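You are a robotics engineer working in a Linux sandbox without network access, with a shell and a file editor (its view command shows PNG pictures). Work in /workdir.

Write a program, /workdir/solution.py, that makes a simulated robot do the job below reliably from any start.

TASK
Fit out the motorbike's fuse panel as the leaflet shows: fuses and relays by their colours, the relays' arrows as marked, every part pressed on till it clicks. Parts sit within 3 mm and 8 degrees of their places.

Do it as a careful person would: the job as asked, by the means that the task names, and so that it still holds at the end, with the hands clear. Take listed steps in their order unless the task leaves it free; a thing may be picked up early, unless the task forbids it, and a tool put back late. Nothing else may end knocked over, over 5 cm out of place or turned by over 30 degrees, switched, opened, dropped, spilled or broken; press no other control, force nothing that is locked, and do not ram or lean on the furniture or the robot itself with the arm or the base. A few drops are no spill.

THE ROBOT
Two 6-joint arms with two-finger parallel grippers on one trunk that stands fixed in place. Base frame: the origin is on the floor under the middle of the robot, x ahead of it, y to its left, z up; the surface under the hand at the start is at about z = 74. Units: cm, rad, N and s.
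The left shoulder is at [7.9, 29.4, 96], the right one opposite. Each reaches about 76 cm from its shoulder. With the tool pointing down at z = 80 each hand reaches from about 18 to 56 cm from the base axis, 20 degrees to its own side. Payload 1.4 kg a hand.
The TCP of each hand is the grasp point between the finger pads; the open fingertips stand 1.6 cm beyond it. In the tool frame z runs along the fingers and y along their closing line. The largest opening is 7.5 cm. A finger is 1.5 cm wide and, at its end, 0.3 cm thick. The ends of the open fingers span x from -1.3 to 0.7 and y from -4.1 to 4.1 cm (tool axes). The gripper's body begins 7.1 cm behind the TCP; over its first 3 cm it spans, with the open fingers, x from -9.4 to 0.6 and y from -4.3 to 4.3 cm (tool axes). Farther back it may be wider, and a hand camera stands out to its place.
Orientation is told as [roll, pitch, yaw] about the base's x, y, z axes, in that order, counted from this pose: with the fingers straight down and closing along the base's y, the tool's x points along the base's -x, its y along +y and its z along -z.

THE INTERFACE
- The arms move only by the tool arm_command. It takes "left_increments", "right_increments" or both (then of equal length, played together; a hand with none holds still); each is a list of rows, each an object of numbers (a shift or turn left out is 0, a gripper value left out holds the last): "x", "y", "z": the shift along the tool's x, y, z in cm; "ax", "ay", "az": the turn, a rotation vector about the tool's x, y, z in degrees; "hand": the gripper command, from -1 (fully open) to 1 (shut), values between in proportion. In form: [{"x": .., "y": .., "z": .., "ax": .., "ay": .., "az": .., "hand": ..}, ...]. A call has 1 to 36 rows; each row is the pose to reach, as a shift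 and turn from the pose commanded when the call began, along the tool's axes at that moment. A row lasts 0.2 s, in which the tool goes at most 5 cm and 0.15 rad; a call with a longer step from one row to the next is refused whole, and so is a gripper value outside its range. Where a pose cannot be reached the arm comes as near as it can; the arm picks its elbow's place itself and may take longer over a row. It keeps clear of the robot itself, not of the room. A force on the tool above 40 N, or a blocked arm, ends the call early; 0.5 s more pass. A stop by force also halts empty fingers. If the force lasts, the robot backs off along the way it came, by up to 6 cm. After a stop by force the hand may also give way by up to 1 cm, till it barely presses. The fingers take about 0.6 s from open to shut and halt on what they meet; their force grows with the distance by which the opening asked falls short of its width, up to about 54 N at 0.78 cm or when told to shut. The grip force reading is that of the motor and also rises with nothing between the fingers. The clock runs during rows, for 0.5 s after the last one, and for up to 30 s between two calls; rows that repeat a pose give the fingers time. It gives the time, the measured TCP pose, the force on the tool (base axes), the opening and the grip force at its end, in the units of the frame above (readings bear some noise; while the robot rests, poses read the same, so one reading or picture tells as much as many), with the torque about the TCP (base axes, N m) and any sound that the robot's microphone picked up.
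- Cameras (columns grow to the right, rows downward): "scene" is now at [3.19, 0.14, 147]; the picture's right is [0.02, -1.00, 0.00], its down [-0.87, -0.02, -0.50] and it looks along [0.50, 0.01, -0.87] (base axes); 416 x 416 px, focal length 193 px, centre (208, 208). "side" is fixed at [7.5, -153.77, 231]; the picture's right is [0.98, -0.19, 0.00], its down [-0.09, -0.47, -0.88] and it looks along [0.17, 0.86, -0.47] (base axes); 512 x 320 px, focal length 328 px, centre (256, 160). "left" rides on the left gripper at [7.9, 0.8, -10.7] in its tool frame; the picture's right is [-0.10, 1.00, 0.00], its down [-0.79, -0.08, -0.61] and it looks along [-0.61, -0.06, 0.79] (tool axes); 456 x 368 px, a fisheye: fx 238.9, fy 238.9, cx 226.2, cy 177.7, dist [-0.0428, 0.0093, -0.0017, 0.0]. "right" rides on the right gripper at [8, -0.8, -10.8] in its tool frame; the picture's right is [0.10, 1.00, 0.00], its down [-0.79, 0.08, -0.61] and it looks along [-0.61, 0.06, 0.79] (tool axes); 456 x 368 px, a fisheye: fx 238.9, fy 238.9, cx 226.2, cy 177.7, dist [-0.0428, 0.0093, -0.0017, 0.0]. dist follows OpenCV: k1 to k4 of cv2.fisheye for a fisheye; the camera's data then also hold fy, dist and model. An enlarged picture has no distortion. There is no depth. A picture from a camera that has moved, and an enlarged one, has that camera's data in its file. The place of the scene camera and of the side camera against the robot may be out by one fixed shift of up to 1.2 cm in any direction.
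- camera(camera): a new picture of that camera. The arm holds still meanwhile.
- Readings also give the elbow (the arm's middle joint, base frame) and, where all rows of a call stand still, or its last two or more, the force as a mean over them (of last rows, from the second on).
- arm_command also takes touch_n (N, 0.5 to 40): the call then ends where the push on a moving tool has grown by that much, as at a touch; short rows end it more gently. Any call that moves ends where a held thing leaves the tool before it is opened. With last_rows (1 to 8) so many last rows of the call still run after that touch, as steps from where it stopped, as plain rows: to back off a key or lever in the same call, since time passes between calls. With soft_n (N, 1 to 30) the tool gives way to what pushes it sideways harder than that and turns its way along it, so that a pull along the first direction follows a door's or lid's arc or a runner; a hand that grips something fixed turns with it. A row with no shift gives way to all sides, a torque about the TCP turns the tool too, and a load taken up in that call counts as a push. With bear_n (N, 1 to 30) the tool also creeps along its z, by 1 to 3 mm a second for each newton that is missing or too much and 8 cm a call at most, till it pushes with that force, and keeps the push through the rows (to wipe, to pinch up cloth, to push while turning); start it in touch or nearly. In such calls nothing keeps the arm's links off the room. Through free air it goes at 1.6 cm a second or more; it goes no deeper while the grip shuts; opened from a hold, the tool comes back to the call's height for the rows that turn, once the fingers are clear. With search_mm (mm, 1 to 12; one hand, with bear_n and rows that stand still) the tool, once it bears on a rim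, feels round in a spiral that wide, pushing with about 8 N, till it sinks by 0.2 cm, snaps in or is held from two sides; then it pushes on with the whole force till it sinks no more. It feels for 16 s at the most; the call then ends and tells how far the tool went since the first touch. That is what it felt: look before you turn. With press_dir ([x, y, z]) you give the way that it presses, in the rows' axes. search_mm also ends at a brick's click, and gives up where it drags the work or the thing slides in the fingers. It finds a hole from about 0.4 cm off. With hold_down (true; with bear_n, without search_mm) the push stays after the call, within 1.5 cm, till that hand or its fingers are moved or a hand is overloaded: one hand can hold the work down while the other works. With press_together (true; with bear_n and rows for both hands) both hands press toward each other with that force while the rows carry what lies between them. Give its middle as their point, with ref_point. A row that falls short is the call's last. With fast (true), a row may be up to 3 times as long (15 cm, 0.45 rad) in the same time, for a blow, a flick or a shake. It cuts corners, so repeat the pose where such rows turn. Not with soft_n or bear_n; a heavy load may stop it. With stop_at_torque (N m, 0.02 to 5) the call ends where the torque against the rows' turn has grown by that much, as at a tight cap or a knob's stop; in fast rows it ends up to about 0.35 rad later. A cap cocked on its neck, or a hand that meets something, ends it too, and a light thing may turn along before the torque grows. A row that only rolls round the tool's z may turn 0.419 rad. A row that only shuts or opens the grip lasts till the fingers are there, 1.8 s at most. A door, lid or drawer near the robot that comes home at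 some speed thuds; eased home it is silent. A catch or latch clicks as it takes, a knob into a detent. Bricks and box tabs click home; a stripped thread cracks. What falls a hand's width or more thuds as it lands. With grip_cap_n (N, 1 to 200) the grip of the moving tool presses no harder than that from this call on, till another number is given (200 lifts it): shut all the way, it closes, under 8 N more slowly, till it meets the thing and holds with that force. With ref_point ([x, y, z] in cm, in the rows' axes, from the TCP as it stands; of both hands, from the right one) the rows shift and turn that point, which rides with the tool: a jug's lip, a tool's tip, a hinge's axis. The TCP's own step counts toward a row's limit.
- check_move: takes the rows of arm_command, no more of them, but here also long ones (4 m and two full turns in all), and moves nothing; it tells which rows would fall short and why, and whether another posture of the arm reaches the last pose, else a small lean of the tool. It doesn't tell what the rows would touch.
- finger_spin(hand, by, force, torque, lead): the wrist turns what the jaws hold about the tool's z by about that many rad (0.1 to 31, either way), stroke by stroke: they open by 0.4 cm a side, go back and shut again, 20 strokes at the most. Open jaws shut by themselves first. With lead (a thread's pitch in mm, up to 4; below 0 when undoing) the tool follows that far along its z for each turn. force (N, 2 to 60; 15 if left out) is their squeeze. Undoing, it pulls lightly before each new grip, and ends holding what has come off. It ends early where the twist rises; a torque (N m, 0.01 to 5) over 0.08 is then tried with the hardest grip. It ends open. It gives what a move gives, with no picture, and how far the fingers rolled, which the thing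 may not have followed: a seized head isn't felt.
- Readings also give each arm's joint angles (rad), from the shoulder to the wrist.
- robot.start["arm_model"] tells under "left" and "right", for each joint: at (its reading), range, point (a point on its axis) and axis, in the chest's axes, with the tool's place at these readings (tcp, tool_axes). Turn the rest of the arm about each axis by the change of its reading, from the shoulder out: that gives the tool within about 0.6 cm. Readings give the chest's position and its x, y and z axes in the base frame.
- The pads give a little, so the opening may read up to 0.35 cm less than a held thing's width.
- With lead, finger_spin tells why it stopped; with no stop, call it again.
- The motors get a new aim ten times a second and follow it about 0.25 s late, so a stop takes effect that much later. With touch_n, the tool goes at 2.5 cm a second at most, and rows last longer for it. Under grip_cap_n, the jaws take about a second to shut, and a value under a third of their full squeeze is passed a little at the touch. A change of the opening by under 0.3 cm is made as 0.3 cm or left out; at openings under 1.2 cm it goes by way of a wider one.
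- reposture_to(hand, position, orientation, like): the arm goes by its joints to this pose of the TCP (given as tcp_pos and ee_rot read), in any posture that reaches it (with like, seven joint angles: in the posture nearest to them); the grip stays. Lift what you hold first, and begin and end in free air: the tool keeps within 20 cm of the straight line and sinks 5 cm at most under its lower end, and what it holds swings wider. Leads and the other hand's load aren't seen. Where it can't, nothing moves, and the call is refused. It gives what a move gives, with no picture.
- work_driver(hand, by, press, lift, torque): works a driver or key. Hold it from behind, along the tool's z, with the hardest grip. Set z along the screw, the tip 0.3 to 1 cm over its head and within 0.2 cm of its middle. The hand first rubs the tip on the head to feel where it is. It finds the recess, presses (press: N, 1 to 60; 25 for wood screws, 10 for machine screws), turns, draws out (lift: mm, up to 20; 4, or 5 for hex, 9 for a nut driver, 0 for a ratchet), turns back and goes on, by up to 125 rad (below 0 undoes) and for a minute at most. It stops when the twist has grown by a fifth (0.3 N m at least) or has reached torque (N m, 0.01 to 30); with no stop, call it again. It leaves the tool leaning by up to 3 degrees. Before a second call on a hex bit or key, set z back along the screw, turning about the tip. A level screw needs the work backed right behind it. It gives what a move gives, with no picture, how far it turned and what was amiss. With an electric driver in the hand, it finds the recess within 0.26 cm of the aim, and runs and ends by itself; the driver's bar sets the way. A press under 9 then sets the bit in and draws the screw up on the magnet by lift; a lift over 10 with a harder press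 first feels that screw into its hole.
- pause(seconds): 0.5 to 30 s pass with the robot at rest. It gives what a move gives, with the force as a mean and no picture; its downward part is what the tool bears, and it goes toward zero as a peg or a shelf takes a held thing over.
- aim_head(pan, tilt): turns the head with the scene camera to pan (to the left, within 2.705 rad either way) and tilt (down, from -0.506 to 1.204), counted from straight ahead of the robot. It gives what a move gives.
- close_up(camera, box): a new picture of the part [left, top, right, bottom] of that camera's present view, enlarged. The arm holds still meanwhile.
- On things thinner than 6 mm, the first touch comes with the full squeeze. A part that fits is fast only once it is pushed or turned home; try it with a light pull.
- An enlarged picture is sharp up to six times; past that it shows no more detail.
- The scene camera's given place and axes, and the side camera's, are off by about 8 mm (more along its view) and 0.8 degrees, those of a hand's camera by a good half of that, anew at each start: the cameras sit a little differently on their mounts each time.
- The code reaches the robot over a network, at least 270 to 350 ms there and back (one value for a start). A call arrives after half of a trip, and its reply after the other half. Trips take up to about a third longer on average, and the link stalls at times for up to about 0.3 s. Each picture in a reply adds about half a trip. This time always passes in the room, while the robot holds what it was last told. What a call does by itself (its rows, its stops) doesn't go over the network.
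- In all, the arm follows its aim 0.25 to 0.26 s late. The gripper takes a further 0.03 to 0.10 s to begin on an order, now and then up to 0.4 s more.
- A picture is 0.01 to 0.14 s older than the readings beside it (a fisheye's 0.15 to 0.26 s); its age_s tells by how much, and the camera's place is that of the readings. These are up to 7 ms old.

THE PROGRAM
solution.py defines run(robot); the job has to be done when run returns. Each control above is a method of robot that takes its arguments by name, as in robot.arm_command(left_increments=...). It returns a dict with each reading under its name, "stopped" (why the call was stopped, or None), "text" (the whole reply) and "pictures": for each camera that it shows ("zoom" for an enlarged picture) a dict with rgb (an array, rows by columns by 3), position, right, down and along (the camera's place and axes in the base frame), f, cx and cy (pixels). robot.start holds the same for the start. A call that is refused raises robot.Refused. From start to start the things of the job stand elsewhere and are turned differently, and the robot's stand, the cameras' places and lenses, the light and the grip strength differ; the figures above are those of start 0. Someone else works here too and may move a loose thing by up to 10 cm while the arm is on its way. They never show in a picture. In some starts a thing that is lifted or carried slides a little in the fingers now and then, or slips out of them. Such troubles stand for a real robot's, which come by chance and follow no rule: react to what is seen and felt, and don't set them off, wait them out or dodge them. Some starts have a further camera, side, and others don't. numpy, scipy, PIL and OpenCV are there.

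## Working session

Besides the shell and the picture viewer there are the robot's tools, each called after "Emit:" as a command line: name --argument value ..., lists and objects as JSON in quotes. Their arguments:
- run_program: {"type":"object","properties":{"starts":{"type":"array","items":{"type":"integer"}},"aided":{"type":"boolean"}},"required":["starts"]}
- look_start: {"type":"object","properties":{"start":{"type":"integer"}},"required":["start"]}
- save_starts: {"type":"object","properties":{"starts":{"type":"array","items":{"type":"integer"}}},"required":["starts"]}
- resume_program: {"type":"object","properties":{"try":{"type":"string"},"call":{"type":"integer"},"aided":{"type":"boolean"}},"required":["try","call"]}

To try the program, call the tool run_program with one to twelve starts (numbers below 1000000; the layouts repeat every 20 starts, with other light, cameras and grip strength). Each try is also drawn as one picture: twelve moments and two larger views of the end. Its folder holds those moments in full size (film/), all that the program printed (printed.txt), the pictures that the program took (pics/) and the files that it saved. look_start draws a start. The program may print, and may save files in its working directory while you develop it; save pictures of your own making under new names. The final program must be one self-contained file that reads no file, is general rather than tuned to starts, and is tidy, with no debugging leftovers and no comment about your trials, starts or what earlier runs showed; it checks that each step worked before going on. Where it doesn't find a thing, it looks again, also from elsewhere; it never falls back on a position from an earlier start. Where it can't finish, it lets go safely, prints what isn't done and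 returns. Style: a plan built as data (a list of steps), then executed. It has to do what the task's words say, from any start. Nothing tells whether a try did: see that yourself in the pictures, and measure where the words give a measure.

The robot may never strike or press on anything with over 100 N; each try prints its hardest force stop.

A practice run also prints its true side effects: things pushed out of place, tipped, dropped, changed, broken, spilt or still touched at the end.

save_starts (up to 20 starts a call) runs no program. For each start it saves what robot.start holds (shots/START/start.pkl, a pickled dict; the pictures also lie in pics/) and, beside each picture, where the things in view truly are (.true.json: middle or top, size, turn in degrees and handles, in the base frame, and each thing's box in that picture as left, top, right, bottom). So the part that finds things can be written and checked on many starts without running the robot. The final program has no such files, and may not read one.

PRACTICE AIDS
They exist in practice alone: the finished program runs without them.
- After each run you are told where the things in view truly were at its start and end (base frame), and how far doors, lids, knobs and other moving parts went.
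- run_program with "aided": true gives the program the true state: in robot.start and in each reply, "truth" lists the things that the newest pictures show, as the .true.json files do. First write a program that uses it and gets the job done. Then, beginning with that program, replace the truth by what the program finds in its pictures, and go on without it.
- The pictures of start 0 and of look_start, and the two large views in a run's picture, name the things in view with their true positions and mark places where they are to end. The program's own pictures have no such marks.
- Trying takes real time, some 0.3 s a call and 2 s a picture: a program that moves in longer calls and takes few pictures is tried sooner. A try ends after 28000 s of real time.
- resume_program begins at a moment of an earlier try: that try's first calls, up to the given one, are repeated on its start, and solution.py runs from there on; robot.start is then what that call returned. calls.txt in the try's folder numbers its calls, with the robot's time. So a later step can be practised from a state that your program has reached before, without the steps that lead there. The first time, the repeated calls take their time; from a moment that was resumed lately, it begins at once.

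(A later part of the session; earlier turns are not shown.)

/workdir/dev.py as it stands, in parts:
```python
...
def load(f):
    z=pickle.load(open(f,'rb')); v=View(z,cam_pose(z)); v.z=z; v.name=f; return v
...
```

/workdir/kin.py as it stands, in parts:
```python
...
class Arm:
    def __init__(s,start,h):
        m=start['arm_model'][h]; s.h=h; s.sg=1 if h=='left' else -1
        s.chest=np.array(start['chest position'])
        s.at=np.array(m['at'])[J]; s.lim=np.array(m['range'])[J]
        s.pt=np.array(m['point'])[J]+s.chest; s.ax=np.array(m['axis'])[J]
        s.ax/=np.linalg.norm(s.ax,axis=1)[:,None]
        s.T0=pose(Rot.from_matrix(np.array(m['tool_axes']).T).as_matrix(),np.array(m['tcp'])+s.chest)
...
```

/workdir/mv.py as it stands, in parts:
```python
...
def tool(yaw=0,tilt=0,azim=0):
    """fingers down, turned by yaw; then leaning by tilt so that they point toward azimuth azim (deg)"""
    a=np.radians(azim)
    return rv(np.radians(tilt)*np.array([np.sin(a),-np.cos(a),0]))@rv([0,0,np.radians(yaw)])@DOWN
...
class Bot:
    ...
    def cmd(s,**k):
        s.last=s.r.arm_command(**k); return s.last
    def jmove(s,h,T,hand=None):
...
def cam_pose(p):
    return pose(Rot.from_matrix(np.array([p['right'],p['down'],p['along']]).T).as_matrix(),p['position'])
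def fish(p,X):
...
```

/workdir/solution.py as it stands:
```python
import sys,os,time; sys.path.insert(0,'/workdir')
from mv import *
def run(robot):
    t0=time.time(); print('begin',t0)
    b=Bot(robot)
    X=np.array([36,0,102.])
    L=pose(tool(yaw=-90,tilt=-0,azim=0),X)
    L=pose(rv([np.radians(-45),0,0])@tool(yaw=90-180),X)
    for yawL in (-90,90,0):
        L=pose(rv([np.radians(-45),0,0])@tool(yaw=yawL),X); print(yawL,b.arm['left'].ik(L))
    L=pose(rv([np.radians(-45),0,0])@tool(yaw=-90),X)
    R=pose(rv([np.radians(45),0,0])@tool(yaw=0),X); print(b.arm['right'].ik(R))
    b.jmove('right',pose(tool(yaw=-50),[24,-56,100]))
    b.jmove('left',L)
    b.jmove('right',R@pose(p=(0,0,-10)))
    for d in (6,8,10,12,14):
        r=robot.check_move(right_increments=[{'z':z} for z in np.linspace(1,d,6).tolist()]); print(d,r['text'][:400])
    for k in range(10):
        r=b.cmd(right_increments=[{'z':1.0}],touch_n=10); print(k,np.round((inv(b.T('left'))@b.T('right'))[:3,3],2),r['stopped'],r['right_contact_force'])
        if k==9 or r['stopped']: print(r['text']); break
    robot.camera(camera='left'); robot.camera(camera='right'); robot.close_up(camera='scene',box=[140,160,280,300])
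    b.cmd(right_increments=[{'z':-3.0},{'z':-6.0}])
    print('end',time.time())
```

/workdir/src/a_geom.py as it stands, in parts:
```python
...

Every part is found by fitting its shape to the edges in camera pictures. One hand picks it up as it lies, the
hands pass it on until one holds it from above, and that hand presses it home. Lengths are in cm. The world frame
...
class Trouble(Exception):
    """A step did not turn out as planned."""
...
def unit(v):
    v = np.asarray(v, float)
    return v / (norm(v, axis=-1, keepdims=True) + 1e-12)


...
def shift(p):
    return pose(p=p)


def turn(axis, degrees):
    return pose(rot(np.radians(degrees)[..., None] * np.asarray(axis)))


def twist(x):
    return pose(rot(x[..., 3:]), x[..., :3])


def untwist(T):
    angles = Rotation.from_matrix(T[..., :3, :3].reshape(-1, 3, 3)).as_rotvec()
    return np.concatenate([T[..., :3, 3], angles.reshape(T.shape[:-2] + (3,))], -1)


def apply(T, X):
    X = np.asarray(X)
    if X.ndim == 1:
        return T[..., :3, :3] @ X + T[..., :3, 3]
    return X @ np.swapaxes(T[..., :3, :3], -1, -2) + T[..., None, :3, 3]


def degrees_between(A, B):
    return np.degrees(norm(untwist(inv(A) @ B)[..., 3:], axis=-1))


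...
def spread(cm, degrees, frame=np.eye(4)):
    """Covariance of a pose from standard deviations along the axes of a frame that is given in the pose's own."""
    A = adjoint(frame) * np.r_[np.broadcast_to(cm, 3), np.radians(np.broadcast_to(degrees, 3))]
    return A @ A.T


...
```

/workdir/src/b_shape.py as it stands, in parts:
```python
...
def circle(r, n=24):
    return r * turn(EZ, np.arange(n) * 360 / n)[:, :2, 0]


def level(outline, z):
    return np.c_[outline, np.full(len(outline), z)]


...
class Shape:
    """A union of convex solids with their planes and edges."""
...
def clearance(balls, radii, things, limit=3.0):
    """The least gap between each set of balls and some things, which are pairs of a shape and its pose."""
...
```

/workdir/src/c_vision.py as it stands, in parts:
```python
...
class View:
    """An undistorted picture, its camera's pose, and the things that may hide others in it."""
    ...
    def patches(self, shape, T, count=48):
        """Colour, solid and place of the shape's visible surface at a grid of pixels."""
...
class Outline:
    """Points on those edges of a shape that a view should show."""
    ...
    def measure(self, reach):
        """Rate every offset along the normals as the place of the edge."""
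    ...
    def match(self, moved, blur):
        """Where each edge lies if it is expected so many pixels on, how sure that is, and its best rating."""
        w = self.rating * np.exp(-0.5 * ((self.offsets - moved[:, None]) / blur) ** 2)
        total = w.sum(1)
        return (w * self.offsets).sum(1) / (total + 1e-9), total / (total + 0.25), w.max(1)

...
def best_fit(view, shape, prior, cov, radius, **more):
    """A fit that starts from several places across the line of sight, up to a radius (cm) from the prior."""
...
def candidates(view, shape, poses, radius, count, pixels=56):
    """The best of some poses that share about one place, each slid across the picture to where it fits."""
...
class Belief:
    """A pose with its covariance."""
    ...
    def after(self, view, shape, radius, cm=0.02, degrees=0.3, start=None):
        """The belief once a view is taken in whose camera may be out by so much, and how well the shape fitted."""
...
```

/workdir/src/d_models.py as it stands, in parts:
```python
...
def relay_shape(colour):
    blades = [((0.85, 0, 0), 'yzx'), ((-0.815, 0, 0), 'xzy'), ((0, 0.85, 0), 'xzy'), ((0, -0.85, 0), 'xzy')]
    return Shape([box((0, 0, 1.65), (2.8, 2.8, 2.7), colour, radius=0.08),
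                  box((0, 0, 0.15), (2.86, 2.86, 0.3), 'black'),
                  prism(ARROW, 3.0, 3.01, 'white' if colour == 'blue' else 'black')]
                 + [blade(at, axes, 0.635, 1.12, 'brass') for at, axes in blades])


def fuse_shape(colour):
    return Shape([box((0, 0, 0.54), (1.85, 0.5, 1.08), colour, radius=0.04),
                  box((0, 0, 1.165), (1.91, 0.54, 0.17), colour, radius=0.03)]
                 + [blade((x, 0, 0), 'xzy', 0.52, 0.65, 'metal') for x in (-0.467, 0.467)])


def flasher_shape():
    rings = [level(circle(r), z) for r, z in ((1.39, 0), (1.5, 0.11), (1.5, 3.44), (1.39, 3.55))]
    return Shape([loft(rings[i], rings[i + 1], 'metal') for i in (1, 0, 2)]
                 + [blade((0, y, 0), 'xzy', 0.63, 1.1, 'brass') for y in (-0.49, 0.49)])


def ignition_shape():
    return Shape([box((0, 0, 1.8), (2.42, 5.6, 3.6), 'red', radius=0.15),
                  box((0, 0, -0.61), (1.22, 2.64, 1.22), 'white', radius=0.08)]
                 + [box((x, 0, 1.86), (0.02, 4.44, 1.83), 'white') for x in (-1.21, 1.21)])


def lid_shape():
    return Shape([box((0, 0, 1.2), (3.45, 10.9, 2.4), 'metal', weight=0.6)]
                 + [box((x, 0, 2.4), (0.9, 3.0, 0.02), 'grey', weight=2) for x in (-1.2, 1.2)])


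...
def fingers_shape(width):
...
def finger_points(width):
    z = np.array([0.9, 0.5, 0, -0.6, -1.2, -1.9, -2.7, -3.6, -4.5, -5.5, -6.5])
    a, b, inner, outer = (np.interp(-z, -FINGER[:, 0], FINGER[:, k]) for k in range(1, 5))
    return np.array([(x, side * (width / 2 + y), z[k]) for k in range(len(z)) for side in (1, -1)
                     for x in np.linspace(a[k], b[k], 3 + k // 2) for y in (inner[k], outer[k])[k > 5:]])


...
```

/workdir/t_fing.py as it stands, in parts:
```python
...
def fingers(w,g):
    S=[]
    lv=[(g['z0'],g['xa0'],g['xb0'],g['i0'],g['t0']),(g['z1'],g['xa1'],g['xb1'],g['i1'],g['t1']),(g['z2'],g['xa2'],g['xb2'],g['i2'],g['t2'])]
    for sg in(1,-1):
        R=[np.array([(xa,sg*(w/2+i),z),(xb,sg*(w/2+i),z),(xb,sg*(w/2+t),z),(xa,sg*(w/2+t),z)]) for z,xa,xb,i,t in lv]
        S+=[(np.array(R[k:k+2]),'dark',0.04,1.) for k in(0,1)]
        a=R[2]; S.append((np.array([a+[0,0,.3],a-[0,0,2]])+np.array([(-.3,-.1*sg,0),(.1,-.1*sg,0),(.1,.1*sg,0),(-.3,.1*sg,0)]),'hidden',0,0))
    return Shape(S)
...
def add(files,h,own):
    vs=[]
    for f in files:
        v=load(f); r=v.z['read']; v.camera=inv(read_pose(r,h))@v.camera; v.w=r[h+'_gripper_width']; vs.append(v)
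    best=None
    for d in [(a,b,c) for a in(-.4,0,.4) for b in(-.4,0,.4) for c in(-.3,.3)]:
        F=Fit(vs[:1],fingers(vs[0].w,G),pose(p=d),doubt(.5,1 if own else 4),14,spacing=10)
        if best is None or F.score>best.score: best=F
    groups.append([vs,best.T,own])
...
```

```bash
cd /workdir/src && cat > e_arm.py <<'EOF'
# ---------------------------------------------------------------- the arms

AXES = np.array([EZ, EY, EY, EY, -EX, EZ])
LINKS = np.array([(2, 0, 0), (0, 0, 26.4), (0, 0, 25.2243), (0, 0, 7.4), (0, 0, 0), (4.4, 0, 16.63)])
LIMITS = np.array([(-2, 2), (-1.54, 2.06), (0.15, 2.8), (-1.296, 1.776), (-1.536, 1.536), (-2.06, 2.06)])
MASSES = ((1, 1.2, (0, 0, 13)), (2, 1.0, (0, 0, 12.6)), (3, 0.45, (0, 0, 3.7)), (4, 0.4, (0, 0, 0)), (6, 0.6, (-4, 0, -9)))
LIMBS = [(1, Shape([box((0, 0, 13), (10, 10, 36), 'hidden')])), (2, Shape([box((-2, 0, 12), (12, 9, 32), 'hidden')])),
         (3, Shape([box((0, 0, 4), (8, 8, 14), 'hidden')]))]
LIMB_BALLS = [(2, (-2, 0, z), 5.5) for z in (0, 6, 12, 18, 24)] + [(3, (0, 0, z), 4.2) for z in (1, 6)]
OPENING = 7.5
DOWN = pose(np.diag([-1, 1, -1]))


def frames(q):
    """The frames of the six joints and of the tool, in the shoulder's frame."""
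    T, out = np.eye(4), []
    for i in range(6):
        out.append(T @ pose(rot(q[..., i, None] * AXES[i])))
        T = out[-1] @ shift(LINKS[i])
    return np.stack(out + [T], -3)


def joints(T):
    """The joint angles for a pose of the tool in the shoulder's frame. The elbow's is 0 beyond reach."""
    wrist = apply(T, -LINKS[5])
    swing = np.arctan2(wrist[..., 1], wrist[..., 0])
    R = rot(-swing[..., None] * EZ) @ T[..., :3, :3]
    pitch = np.arctan2(R[..., 0, 2], R[..., 2, 2]) % (2 * np.pi)
    x, y = (np.cos(pitch) * R[..., 0, k] - np.sin(pitch) * R[..., 2, k] for k in (0, 1))
    upper, lower, short = LINKS[1:4, 2]
    out, up = norm(wrist[..., :2], axis=-1) - LINKS[0, 0] - short * np.sin(pitch), wrist[..., 2] - short * np.cos(pitch)
    elbow = np.arccos(np.clip((out ** 2 + up ** 2 - upper ** 2 - lower ** 2) / (2 * upper * lower), -1, 1))
    lift = np.arctan2(out, up) - np.arctan2(lower * np.sin(elbow), upper + lower * np.cos(elbow))
    return np.stack([swing, lift, elbow, pitch - lift - elbow, np.arcsin(np.clip(R[..., 1, 2], -1, 1)),
                     np.arctan2(-y, x)], -1)


def leeway(q):
    return np.minimum(q - LIMITS[:, 0], LIMITS[:, 1] - q).min(-1)


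def torques(F, link, point, force):
    """What a force (N) at a point on one of the frames does to each joint (N m)."""
    axes = (F[..., :6, :3, :3] @ AXES[..., None])[..., 0]
    lever = apply(F[..., link, :, :], point)[..., None, :] - F[..., :6, :3, 3]
    return (np.cross(lever, force) * axes).sum(-1) * (np.arange(6) <= link) / 100


def loads(q):
    F = frames(q)
    return sum(torques(F, link, point, -9.8 * mass * EZ) for link, mass, point in MASSES)


def aimed(yaw=0, lean=0, toward=0):
    """Fingers down and turned by yaw, then leaning so that they point toward a compass direction (degrees)."""
    yaw, lean, toward = np.broadcast_arrays(yaw, lean, toward)
    return turn(EZ, toward) @ turn(-EY, lean) @ turn(EZ, yaw - toward) @ DOWN


def camera_pose(picture):
    axes = np.array([picture[k] for k in ('right', 'down', 'along')]).T
    return pose(Rotation.from_matrix(axes).as_matrix(), picture['position'])


class Link:
    """The robot's controls and its newest readings."""

    def __init__(self, robot):
        self.robot, self.readings = robot, robot.start

    def call(self, control, **arguments):
        try:
            reply = getattr(self.robot, control)(**arguments)
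        except self.robot.Refused as refusal:
            raise Trouble(f'{control} was refused: {refusal}') from None
        if 'left_tcp_pos' in reply:
            self.readings = reply
        return reply

    def close_up(self, camera, centre, half):
        size = np.array(self.robot.start['pictures'][camera]['rgb'].shape[1::-1])
        half = min(half, size.min() / 2)
        centre = np.clip(centre, half, size - half)
        corners = [int(round(v)) for v in (*(centre - half), *(centre + half))]
        return self.call('close_up', camera=camera, box=corners)['pictures']['zoom']


class Arm:
    """An arm whose readings are turned into true poses by errors that it learns from its sightings of the panel.

    The errors are a shift and turn of the shoulder, an offset and a sag for each joint, and a shift and turn of
    the tool. The tool's frame is that of the fingers as its camera sees them.
    """

    DOUBT = np.r_[[2.0] * 3, [0.06] * 3, [0.025] * 6, [0.008] * 6, [0.6] * 3, [0.02] * 3]

    def __init__(self, link, name):
        self.link, self.name, self.side = link, name, 1 if name == 'left' else -1
        self.shoulder = shift(np.add(link.readings['chest position'], (6, 30 * self.side, 0)))
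        self.lens = link.readings['pictures'][name]
        self.mount = self.eye = inv(self.shoulder @ self.read) @ camera_pose(self.lens)
        self.base, self.errors, self.sightings = self.shoulder, np.zeros(24), []
        self.gains, self.held = 1.0, None

    def reading(self, what):
        return self.link.readings[f'{self.name}_{what}']

    @property
    def read(self):
        R = Rotation.from_euler('xyz', self.reading('ee_rot')).as_matrix()
        return inv(self.shoulder) @ pose(R, self.reading('tcp_pos')) @ DOWN

    @property
    def q(self):
        return joints(self.read)

    @property
    def width(self):
        return self.reading('gripper_width')

    @property
    def pose(self):
        return self.frames(self.q)[6]

    def frames(self, q, errors=None):
        e = self.errors if errors is None else errors
        F = self.base @ twist(e[:6]) @ frames(q + e[6:12] + e[12:18] * loads(q))
        F[..., 6, :, :] = F[..., 6, :, :] @ twist(e[18:])
        return F

    def reach(self, T):
        """The readings of the joints at true poses of the tool, and how far they keep from their limits."""
        e = self.errors
        true = joints(inv(self.base @ twist(e[:6])) @ T @ inv(twist(e[18:])))
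        q = true - e[6:12] - e[12:18] * loads(true)
        return q, np.minimum(leeway(q), true[..., 2] - LIMITS[2, 0])

    def learn(self, view, fit):
        """Take in a fit of the panel and work out the errors anew."""
        seen = inv(view.camera) @ fit.T
        cov = inv(fit.info) + spread(0.05, 0.15, inv(seen) @ inv(self.eye))
        self.sightings.append((self.q, self.eye @ seen, np.linalg.cholesky(inv(cov)).T))
        q, seen, weight = (np.array(column) for column in zip(*self.sightings))

        def misfit(e):
            off = untwist(self.frames(q, e)[:, 6] @ seen)
            return np.r_[(weight @ off[..., None]).ravel(), e / self.DOUBT]

        self.errors = least_squares(misfit, self.errors, x_scale=self.DOUBT, loss='soft_l1', f_scale=3, max_nfev=12).x

    def things(self, q=None):
        """The arm's solids, as they may hide other things or stand in their way."""
        F = self.frames(self.q if q is None else q)
        return [(fingers_shape(self.width), F[6]), (WRIST, F[6])] + [(shape, F[k]) for k, shape in LIMBS]

    def room(self, q, things, width=None, load=True):
        """The gap between the arm, with what it holds, and the things."""
        F = self.frames(q)
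        balls = hand_balls(self.width if width is None else width)
        if self.held and load:
            points = apply(self.held.belief.T, self.held.corners)
            balls = np.vstack([balls, np.c_[points, np.zeros(len(points))]])
        limbs = np.stack([apply(F[..., k, :, :], point) for k, point, _ in LIMB_BALLS], -2)
        points = np.concatenate([apply(F[..., 6, :, :], balls[:, :3]), limbs], -2)
        return clearance(points, np.r_[balls[:, 3], [r for *_, r in LIMB_BALLS]], things)

    def play(self, steps, **options):
        """Send steps, each a pose in the frame of the tool as commanded."""
        values = untwist(np.array(steps)) * np.repeat([1, 180 / np.pi], 3)
        rows = [dict(zip(('x', 'y', 'z', 'ax', 'ay', 'az'), row)) for row in values.tolist()]
        return self.link.call('arm_command', **{self.name + '_increments': rows}, **options)

    def follow(self, path, pace=3.5):
        """Go through a list of joint angles, starting and ending gently."""
        fine = np.vstack([np.linspace(a, b, 30) for a, b in zip(path, path[1:])])
        T = frames(fine)[:, 6]
        d = untwist(inv(T[:-1]) @ T[1:])
        rows = np.r_[0, np.cumsum(np.maximum(norm(d[:, :3], axis=1) / pace, norm(d[:, 3:], axis=1) / 0.125) + 1e-9)]
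        speed = np.minimum(np.minimum(np.arange(1, int(rows[-1]) + 5), np.arange(int(rows[-1]) + 4, 0, -1)) / 3, 1)
        at = np.r_[0, np.cumsum(speed)] / speed.sum() * rows[-1]
        T = frames(np.array([np.interp(at, rows, column) for column in fine.T]).T)[:, 6]
        for i in range(0, len(T) - 1, 36):
            if self.play(inv(T[i]) @ T[i + 1:i + 37])['stopped']:
                raise Trouble(f'the {self.name} arm was stopped on its way')

    def route(self, q, things):
        """A list of joint angles that leads to q clear of the things."""
        ends = np.array([self.q, q])
        need = min(2.0, *(self.room(ends, things) - 0.15)) - 0.05
        lifted, margin = self.reach(shift(7 * EZ) @ self.frames(ends)[:, 6])
        a, b = np.where(margin[:, None] > 0, lifted, ends - (0, 0.15, 0, 0, 0, 0))
        noise = np.random.default_rng(0).normal(size=(80, 6)) * np.linspace(0.1, 0.7, 80)[:, None]
        middles = [m for m in (a + b) / 2 + noise - (0, 0.15, 0, 0, 0, 0) if leeway(m) > 0.05]
        for via in [[], [a], [b], [a, b]] + [way for m in middles for way in ([m], [a, m, b])]:
            path = [ends[0], *via, q]
            fine = np.vstack([np.linspace(s, t, 3 + int(np.abs(s - t).max() / 0.04)) for s, t in zip(path, path[1:])])
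            if self.room(fine, things).min() > need:
                return path
        raise Trouble(f'the {self.name} arm finds no clear way')

    def slide(self, T, pace=1.5, **options):
        """Move the tool straight to a true pose."""
        x = untwist(inv(frames(self.reach(self.pose)[0])[6]) @ frames(self.reach(T)[0])[6])
        n = min(int(max(norm(x[:3]) / pace, norm(x[3:]) / 0.08)) + 1, 35)
        return self.play(twist(x * np.minimum(np.arange(1, n + 2) / n, 1)[:, None]), **options)

    def settle(self, T, within=0.05, about=(0, 0, 0), tries=5):
        """Correct the tool's pose until a point of the tool is where it should be."""
        for _ in range(tries):
            off = norm(apply(self.pose, about) - apply(T, about))
            if off < within and degrees_between(self.pose, T) < 0.4 + 4 * within:
                break
            self.slide(T)

    def grip(self, width, **options):
        row = {'hand': float(np.clip(1 - 2 * width / OPENING, -1, 1))}
        return self.link.call('arm_command', **{self.name + '_increments': [row]}, **options)

    def view(self, X, half, things=()):
        """A close-up of what lies within half (cm) of a point."""
        x = apply(inv(self.pose @ self.eye), X)
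        angle = np.arctan2(norm(x[:2]), x[2])
        radius = self.lens['f'] * angle * np.polyval([*self.lens['dist'][::-1], 1], angle ** 2)
        centre = np.array([self.lens['cx'], self.lens['cy']]) + radius * unit(x[:2])
        picture = self.link.close_up(self.name, centre, max(self.lens['f'] * np.arctan(half / norm(x)), 30))
        view = View(picture, self.pose @ self.eye, self.gains)
        view.screens = self.things()[:2] + list(things)
        return view

    def standpoints(self, X, distance, turns, above=0.3):
        """Poses of the tool, turned as given, from which its camera sees a point above the fingers."""
        sight = apply(self.eye, distance * unit((0, -above, 1)))
        return shift(X) @ turns @ shift(-sight)


def hand_balls(width):
    points = finger_points(width)
    return np.vstack([np.c_[points, np.zeros(len(points))], WRIST_BALLS])


EOF
cd /workdir && cat > build.py <<'EOF'
"""build.py [final] [extra.py]: concatenate src/*.py into solution.py (dev: with debug lines and hooks)"""
import sys,glob,re
final='final' in sys.argv[1:]
extra=[a for a in sys.argv[1:] if a.endswith('.py')]
text=''.join(open(f).read() for f in sorted(glob.glob('/workdir/src/*.py')))
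if final:
    text='\n'.join(l for l in text.split('\n') if not l.endswith('# dbg')).rstrip()+'\n'
    open('/workdir/solution.py','w').write(text)
else:
    text+='\n'+open('/workdir/hooks.py').read()
    open('/workdir/lib.py','w').write(text)
    for e in extra: text+='\n'+open(e).read()
    open('/workdir/solution.py','w').write(text)
print(len(text.split('\n')),'lines')
EOF
cat > hooks.py <<'EOF'
# ======== dev hooks
import pickle, time, os, sys
np.set_printoptions(precision=2, suppress=True, linewidth=170)
_T0=time.time(); _N=[0]; _LINK=[None]
def deg(T): return untwist(T)*[1,1,1,57.3,57.3,57.3]
def log(*a):
    L=_LINK[0]
    print('[%4.0f %3d t%4.0f]'%(time.time()-_T0,getattr(L,'n',0),L.readings.get('t',0) if L else 0),*a,flush=True)
def draw(v,things,scale=1.0,gamma=0.7,spacing=5):
    im=(255*(np.clip(v.rgb[...,::-1],0,255)/255.)**gamma).astype(np.uint8); im=cv2.resize(im,None,fx=scale,fy=scale,interpolation=cv2.INTER_CUBIC)
    for sh,TT in things:
        o=Outline(v,sh,TT,spacing)
        if len(o.u)<1: continue
        o.measure(5); s=o.match(np.zeros(len(o.u)),1.5)[2]
        for u,k in zip(o.u,s): cv2.circle(im,tuple(int(round(((a+.5)*scale-.5)*8)) for a in u),7,(0,255,0) if k>.35 else (255,0,255),-1,cv2.LINE_AA,3)
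    return im
def show(tag,v,*things,**more):
    _N[0]+=1; name='d%03d_%s'%(_N[0],tag.replace(' ','_'))
    if _LINK[0] is None or os.getcwd()=='/workdir': return
    im=draw(v,things); cv2.putText(im,name,(2,12),0,0.45,(0,255,255),1); cv2.imwrite(name+'.jpg',im)
    pk=lambda L:[(s.solids,T) for s,T in L]
    pickle.dump(dict(rgb=np.clip(v.rgb+.5,0,255).astype(np.uint8),f=v.f,c=v.c,camera=v.camera,screens=pk(v.screens),things=pk(things),**more),open(name+'.pkl','wb'))
def unshow(f):
    d=pickle.load(open(f,'rb')); v=View.__new__(View); up=lambda L:[(Shape(s),T) for s,T in L]
    v.rgb=d['rgb'].astype(np.float32); v.f=d['f']; v.c=d['c']; v.camera=d['camera']; v.screens=up(d['screens']); v.size=np.array(v.rgb.shape[1::-1]); v.d=d
    return v,up(d['things'])
_init,_call=Link.__init__,Link.call
def _i(self,robot): _init(self,robot); _LINK[0]=self; self.n=0
def _c(self,control,**k):
    self.n+=1; r=_call(self,control,**k)
    if r.get('stopped'): log('STOPPED',r['stopped'])
    extra=[l for l in r['text'].split('\n') if not re.match(r'(t:|left_|right_|chest|head pan|(left|right) joints allow)',l)]
    if extra and control!='close_up': log('TEXT',control,' | '.join(extra)[:400])
    return r
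import re
Link.__init__,Link.call=_i,_c
EOF
python3 build.py && python3 - <<'EOF'
from lib import *
st=pickle.load(open('shots/1/start.pkl','rb'))
class R: start=st
L=Link(R)
for h in('left','right'):
    a=Arm(L,h); print(a.q,st[h+'_joint angles'],deg(inv(a.read)@frames(a.q)[6]),deg(a.mount))
q=np.random.default_rng(0).uniform(LIMITS[:,0],LIMITS[:,1],(1000,6))*[.5,.3,.6,1,1,1]+[0,.6,.2,0,0,0]
print(np.percentile(np.abs(joints(frames(q)[:,6])-q).max(1),[50,90]))
t=time.time(); a.reach(a.frames(np.tile(q,(20,1)))[:,6]); print(time.time()-t)
print(aimed(0,30,0)[:3,2],aimed(20,30,90)[:3,2], len(hand_balls(2)))
print([k for k in st])
EOF
```

```text
810 lines
[ 0.23 -0.1   1.71  1.54  0.01  0.24] [-0.229, -0.103, 0.0, 1.951, 1.295, 1.576, -0.236] [ 0.  0. -0. -0. -0. -0.] [  7.85   0.82 -10.81 -28.54 -31.32  91.77]
[0.88 0.52 0.95 1.66 0.01 0.88] [0.88, 0.522, 0.0, 1.189, 1.422, 1.564, 0.874] [ 0. -0. -0. -0. -0. -0.] [  7.94  -0.83 -10.85 -30.58 -27.72  81.13]
[0. 0.]
0.3662128448486328
[ 0.5   0.   -0.87] [ 0.    0.5  -0.87] 203
['stopped', 'text', 't', 'left_tcp_pos', 'left_ee_rot', 'left_contact_force', 'left_wrist_torque', 'left_gripper_width', 'left_gripper_force', 'left_joint angles', 'left_elbow', 'right_tcp_pos', 'right_ee_rot', 'right_contact_force', 'right_wrist_torque', 'right_gripper_width', 'right_gripper_force', 'right_joint angles', 'right_elbow', 'chest position', 'chest axes', 'head pan, tilt', 'pictures', 'arm_model']
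```

```bash
cd /workdir/src && cat > f_parts.py <<'EOF'
# ---------------------------------------------------------------- the parts and the ways to hold them

class Part:
    """A part with its seat on the panel, and what is believed about its pose.

    The belief is told in the world while the part lies or sits, and in the tool's frame while a hand holds it.
    """

    def __init__(self, name, shape, paint, seat, twins, rests):
        self.name, self.shape, self.paint, self.seat = name, shape, paint, shift(seat)
        self.twins = turn(EZ, np.arange(twins) * 360 / twins)
        self.rests = np.array([pose(Rotation.align_vectors([-EZ], [down])[0].as_matrix()) for down in rests])
        self.corners = shape.points[::2 if len(shape.points) > 100 else 1]
        self.belief, self.hand, self.seated = None, None, False

    @property
    def pose(self):
        return self.hand.pose @ self.belief.T if self.hand else self.belief.T

    @property
    def middle(self):
        return apply(self.pose, self.shape.middle)

    def lying(self, X, yaws, rests=None):
        """Poses of the part around a point, resting in each of its ways."""
        turns = turn(EZ, np.asarray(yaws))[:, None] @ (self.rests if rests is None else rests)
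        return (shift(X) @ turns @ shift(-self.shape.middle)).reshape(-1, 4, 4)


def make_parts():
    parts = [Part(f'{colour} relay', relay_shape(colour), colour, (3.6, y, TOP), 1, [EX, EY, -EX, -EY, -EZ, EZ])
             for colour, y in RELAY_Y.items()]
    parts += [Part(f'{colour} fuse', fuse_shape(colour), colour, (BLOCK_AT[0], y, TOP + BLOCK_HEIGHT), 2, [EY, EX, -EZ, EZ])
              for colour, y in FUSE_Y.items()]
    parts += [Part('flasher can', flasher_shape(), 'metal', FLASHER_AT, 2, [*level(circle(1, 8)[:4], 0), -EZ, EZ]),
              Part('ignition unit', ignition_shape(), 'red', IGNITION_AT, 2, [EX, EY, -EZ, EZ]),
              Part('lid', lid_shape(), 'metal', BLOCK_AT, 2, [-EZ])]
    return {part.name: part for part in parts}


EOF
cat > g_bench.py <<'EOF'
# ---------------------------------------------------------------- the bench as the cameras find it

TABLE_HEIGHT = 74
TABLE = Shape([box((0, 0, -10), (300, 300, 20), 'hidden')])
SHELF = Shape([box((4.5, 0, 84.5), (25, 88, 5), 'hidden'), box((-2, 0, 120), (14, 14, 66), 'hidden')])


def balance(view, T):
    """The gains that make the panel's white and grey fittings neutral."""
    rgb, solid, _ = view.patches(PANEL, T, 120)
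    grey = np.median(rgb[np.isin(PANEL.paint[solid], (PAINT['grey'], PAINT['white']))], 0)
    return grey.mean() / grey


class Bench:
    """Knows where the robot, the panel and the loose things are."""

    def __init__(self, robot):
        self.link = Link(robot)
        self.arms = [Arm(self.link, 'left'), Arm(self.link, 'right')]
        self.parts = make_parts()
        self.ground = [(TABLE, shift((TABLE_HEIGHT + 10) * EZ)), (SHELF, np.eye(4))]
        self.clutter, self.head, self.lens, self.gains = [], None, None, 1.0

    def other(self, arm):
        return self.arms[arm is self.arms[0]]

    def things(self, arm=None, but=None):
        """What an arm has to keep clear of, or with no arm named all that is on the table."""
        parts = [p for p in self.parts.values() if p.belief and p is not but and (not p.hand or arm and p.hand is not arm)]
        return (self.ground + self.clutter + [(p.shape, p.pose) for p in parts]
                + (self.other(arm).things() if arm else []))

    def go(self, arm, T):
        """Take a hand to a pose by a clear way."""
        q, margin = arm.reach(T)
        if margin < 0:
            raise Trouble(f'the {arm.name} arm cannot reach its aim')
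        arm.follow(arm.route(q, self.things(arm)), 2.5 if arm.held else 4.0)

    def park(self, *arms):
        for arm in arms:
            q = joints(shift((20, 26 * arm.side, 5)) @ aimed(50 * arm.side))
            if np.abs(arm.q - q).max() > 0.15:
                arm.follow(arm.route(q, self.things(arm)), 2.5 if arm.held else 4.0)

    def overview(self, points):
        """The head camera's view of some points, put together from close-ups."""
        X = apply(inv(self.head), points)
        u = np.clip(X[:, :2] / X[:, 2:] * self.lens['f'] + (self.lens['cx'], self.lens['cy']), 0, len(self.lens['rgb']))
        lo, hi = u.min(0), u.max(0)
        width, height = hi - lo
        count = int(np.ceil(width / height - 0.3))
        half = max(height / 2, width / count / 2) + 1
        centres = np.linspace(lo[0] + half, hi[0] - half, count) if count > 1 else [lo[0] + width / 2]
        views = [View(self.link.close_up('scene', (x, lo[1] + height / 2), half), self.head, self.gains) for x in centres]
        whole = views[0]
        for view in views[1:]:
            scale = whole.f / view.f
            place = np.c_[np.eye(2) * scale, whole.c - view.c * scale]
            size = np.array([int(place[0, 2] + view.size[0] * scale), whole.size[1]])
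            rgb = cv2.warpAffine(view.rgb, place, size.tolist(), borderMode=cv2.BORDER_REPLICATE)
            rgb[:, :whole.size[0] - 2] = whole.rgb[:, :-2]
            whole = whole.but(rgb=rgb, size=size)
        return whole

    def find_panel(self):
        """Find the panel with the head camera and make its frame the world's."""
        self.park(*self.arms)
        for pan, tilt, centre in ((0.08, 1.0, (50, 7)), (0.4, 1.0, (45, 30)), (-0.3, 1.0, (45, -18))):
            self.link.call('aim_head', pan=pan, tilt=tilt)
            self.lens = self.link.call('camera', camera='scene')['pictures']['scene']
            self.head, around = camera_pose(self.lens), shift((*centre, TABLE_HEIGHT))
            view = self.overview(apply(around, level(SQUARE * 28, 0)))
            doubt = spread((5, 5, 1.2), (1, 1, 6))
            guesses = candidates(view, PANEL, around @ turn(EZ, np.arange(-24, 25, 6)), 20, 3, 80)
            T = max((Fit(view, PANEL, T, doubt, 8) for T in guesses), key=lambda fit: fit.score).T
            view = self.overview(apply(T, PANEL.points))
            fit = best_fit(view, PANEL, T, doubt, 1.0)
            log('panel', fit.score, deg(fit.T)); show('panel', view, (PANEL, fit.T))  # dbg
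            if fit.score > 0.4:
                self.gains, world = balance(view, fit.T), inv(fit.T)
                self.head = world @ self.head
                self.ground = [(TABLE, np.eye(4)), (SHELF, world), (PANEL, np.eye(4))]
                for arm in self.arms:
                    arm.base = world @ arm.shoulder
                return
        raise Trouble('the fuse panel is not in view')

    def sight_panel(self, arm, radius):
        """Fit the panel in a picture of a hand's camera and let the arm learn from it."""
        view = arm.view(PANEL.middle, 12 + radius / 2, self.things(arm)[3:])
        doubt = spread(radius, 1.5 * radius)
        guesses = candidates(view, PANEL, turn(EZ, radius * np.array([-1.2, 0, 1.2])), radius, 2, 90) if radius > 1 else []
        fits = [Fit(view, PANEL, T, doubt, 26, spacing=9) for T in [*guesses, np.eye(4)]]
        fit = max(fits, key=lambda fit: fit.score)
        log('sight', arm.name, np.array([f.score for f in fits]), deg(fit.T)); show('sight', view, (PANEL, fit.T))  # dbg
        if fit.score > 0.45:
            if not arm.sightings:
                arm.gains = balance(view, fit.T)
            arm.learn(view, fit)

    def sight_fingers(self, arm):
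        """Find where the hand's camera sits against its fingers."""
        belief = Belief(np.eye(4), spread(0.5, 0.6, arm.mount))
        for width, radius in ((5.0, 1.2), (1.5, 0.5)):
            arm.grip(width)
            view = arm.view(apply(arm.pose, (-1.5, 0, -1)), 5).but(camera=arm.eye, screens=[])
            belief, fit = belief.after(view, fingers_shape(arm.width), radius, 0.01, 0.1)
            log('fingers', arm.name, fit.score, deg(belief.T)); show('fingers', view, (fingers_shape(arm.width), fit.T))  # dbg
            if fit.score < 0.3:
                return False
        arm.eye = inv(belief.T) @ arm.eye
        arm.errors[18:] = untwist(belief.T)
        return True

    def calibrate(self, arm):
        """Learn an arm's errors from pictures of its fingers and of the panel."""
        self.park(self.other(arm))
        rng = np.random.default_rng(1)
        turns = aimed(rng.uniform(-130, 130, 1500), rng.uniform(0, 75, 1500), rng.uniform(-180, 180, 1500))
        poses = arm.standpoints(PANEL.middle, 27, turns, 0.35)
        q, margin = arm.reach(poses)
        q = q[(margin > 0.15) & (poses[:, 2, 3] > 13) & ((poses @ arm.eye)[:, 2, 2] < -0.55)]
        q = q[arm.room(q, [(shape, shift(4 * EZ - 3 * EX) @ T) for shape, T in self.things(arm)]) > 2.5]
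        chosen = [q[np.argmax((arm.frames(q)[:, 6] @ arm.eye)[:, 2, 3])]]
        while len(chosen) < 8:
            chosen.append(q[np.argmax(norm((q[:, None] - chosen) * (2, 2, 1.5, 1, 1, 0.6), axis=2).min(1))])
        for spot in ((-12, 8 * arm.side, 16), (-16, 20, 16), (-10, -14, 18), (-16, 0, 22)):
            self.go(arm, shift(spot) @ aimed(-20 * arm.side, 15, -25 * arm.side))
            if self.sight_fingers(arm):
                break
        else:
            raise Trouble(f'the {arm.name} camera does not make out its fingers')
        while chosen:
            q = chosen.pop(np.argmin(np.abs(arm.q - chosen).max(1)) if arm.sightings else 0)
            arm.follow(arm.route(q, self.things(arm)))
            self.link.call('pause', seconds=0.5)
            self.sight_panel(arm, (5.0, 3.0, 2.0)[min(len(arm.sightings), 2)])
        if len(arm.sightings) < 5:
            raise Trouble(f'the {arm.name} camera does not make out the panel')


EOF
cd /workdir && cat > x_cal.py <<'EOF'
def run(robot):
    b=Bench(robot); b.find_panel()
    b.clutter=[(Shape([box((0,0,0),(4,44,70),'hidden')]),shift((20,0,0))@turn(EY,28)),(Shape([box((14.5,50,4),(22,50,8),'hidden')]),np.eye(4))]
    v=b.overview(level(SQUARE*(25,37)+(-1.5,7),0)); show('survey',v,gains=b.gains)
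    if os.getcwd().endswith(('start0','start1','start12','start6')):
      for a in b.arms:
        b.calibrate(a); log(a.errors*np.r_[1,1,1,[57.3]*15,1,1,1,[57.3]*3],a.gains,b.gains)
        q,seen,w=(np.array(c) for c in zip(*a.sightings)); print(deg(a.frames(q)[:,6]@seen))
EOF
python3 build.py x_cal.py
```

```text
1002 lines
```

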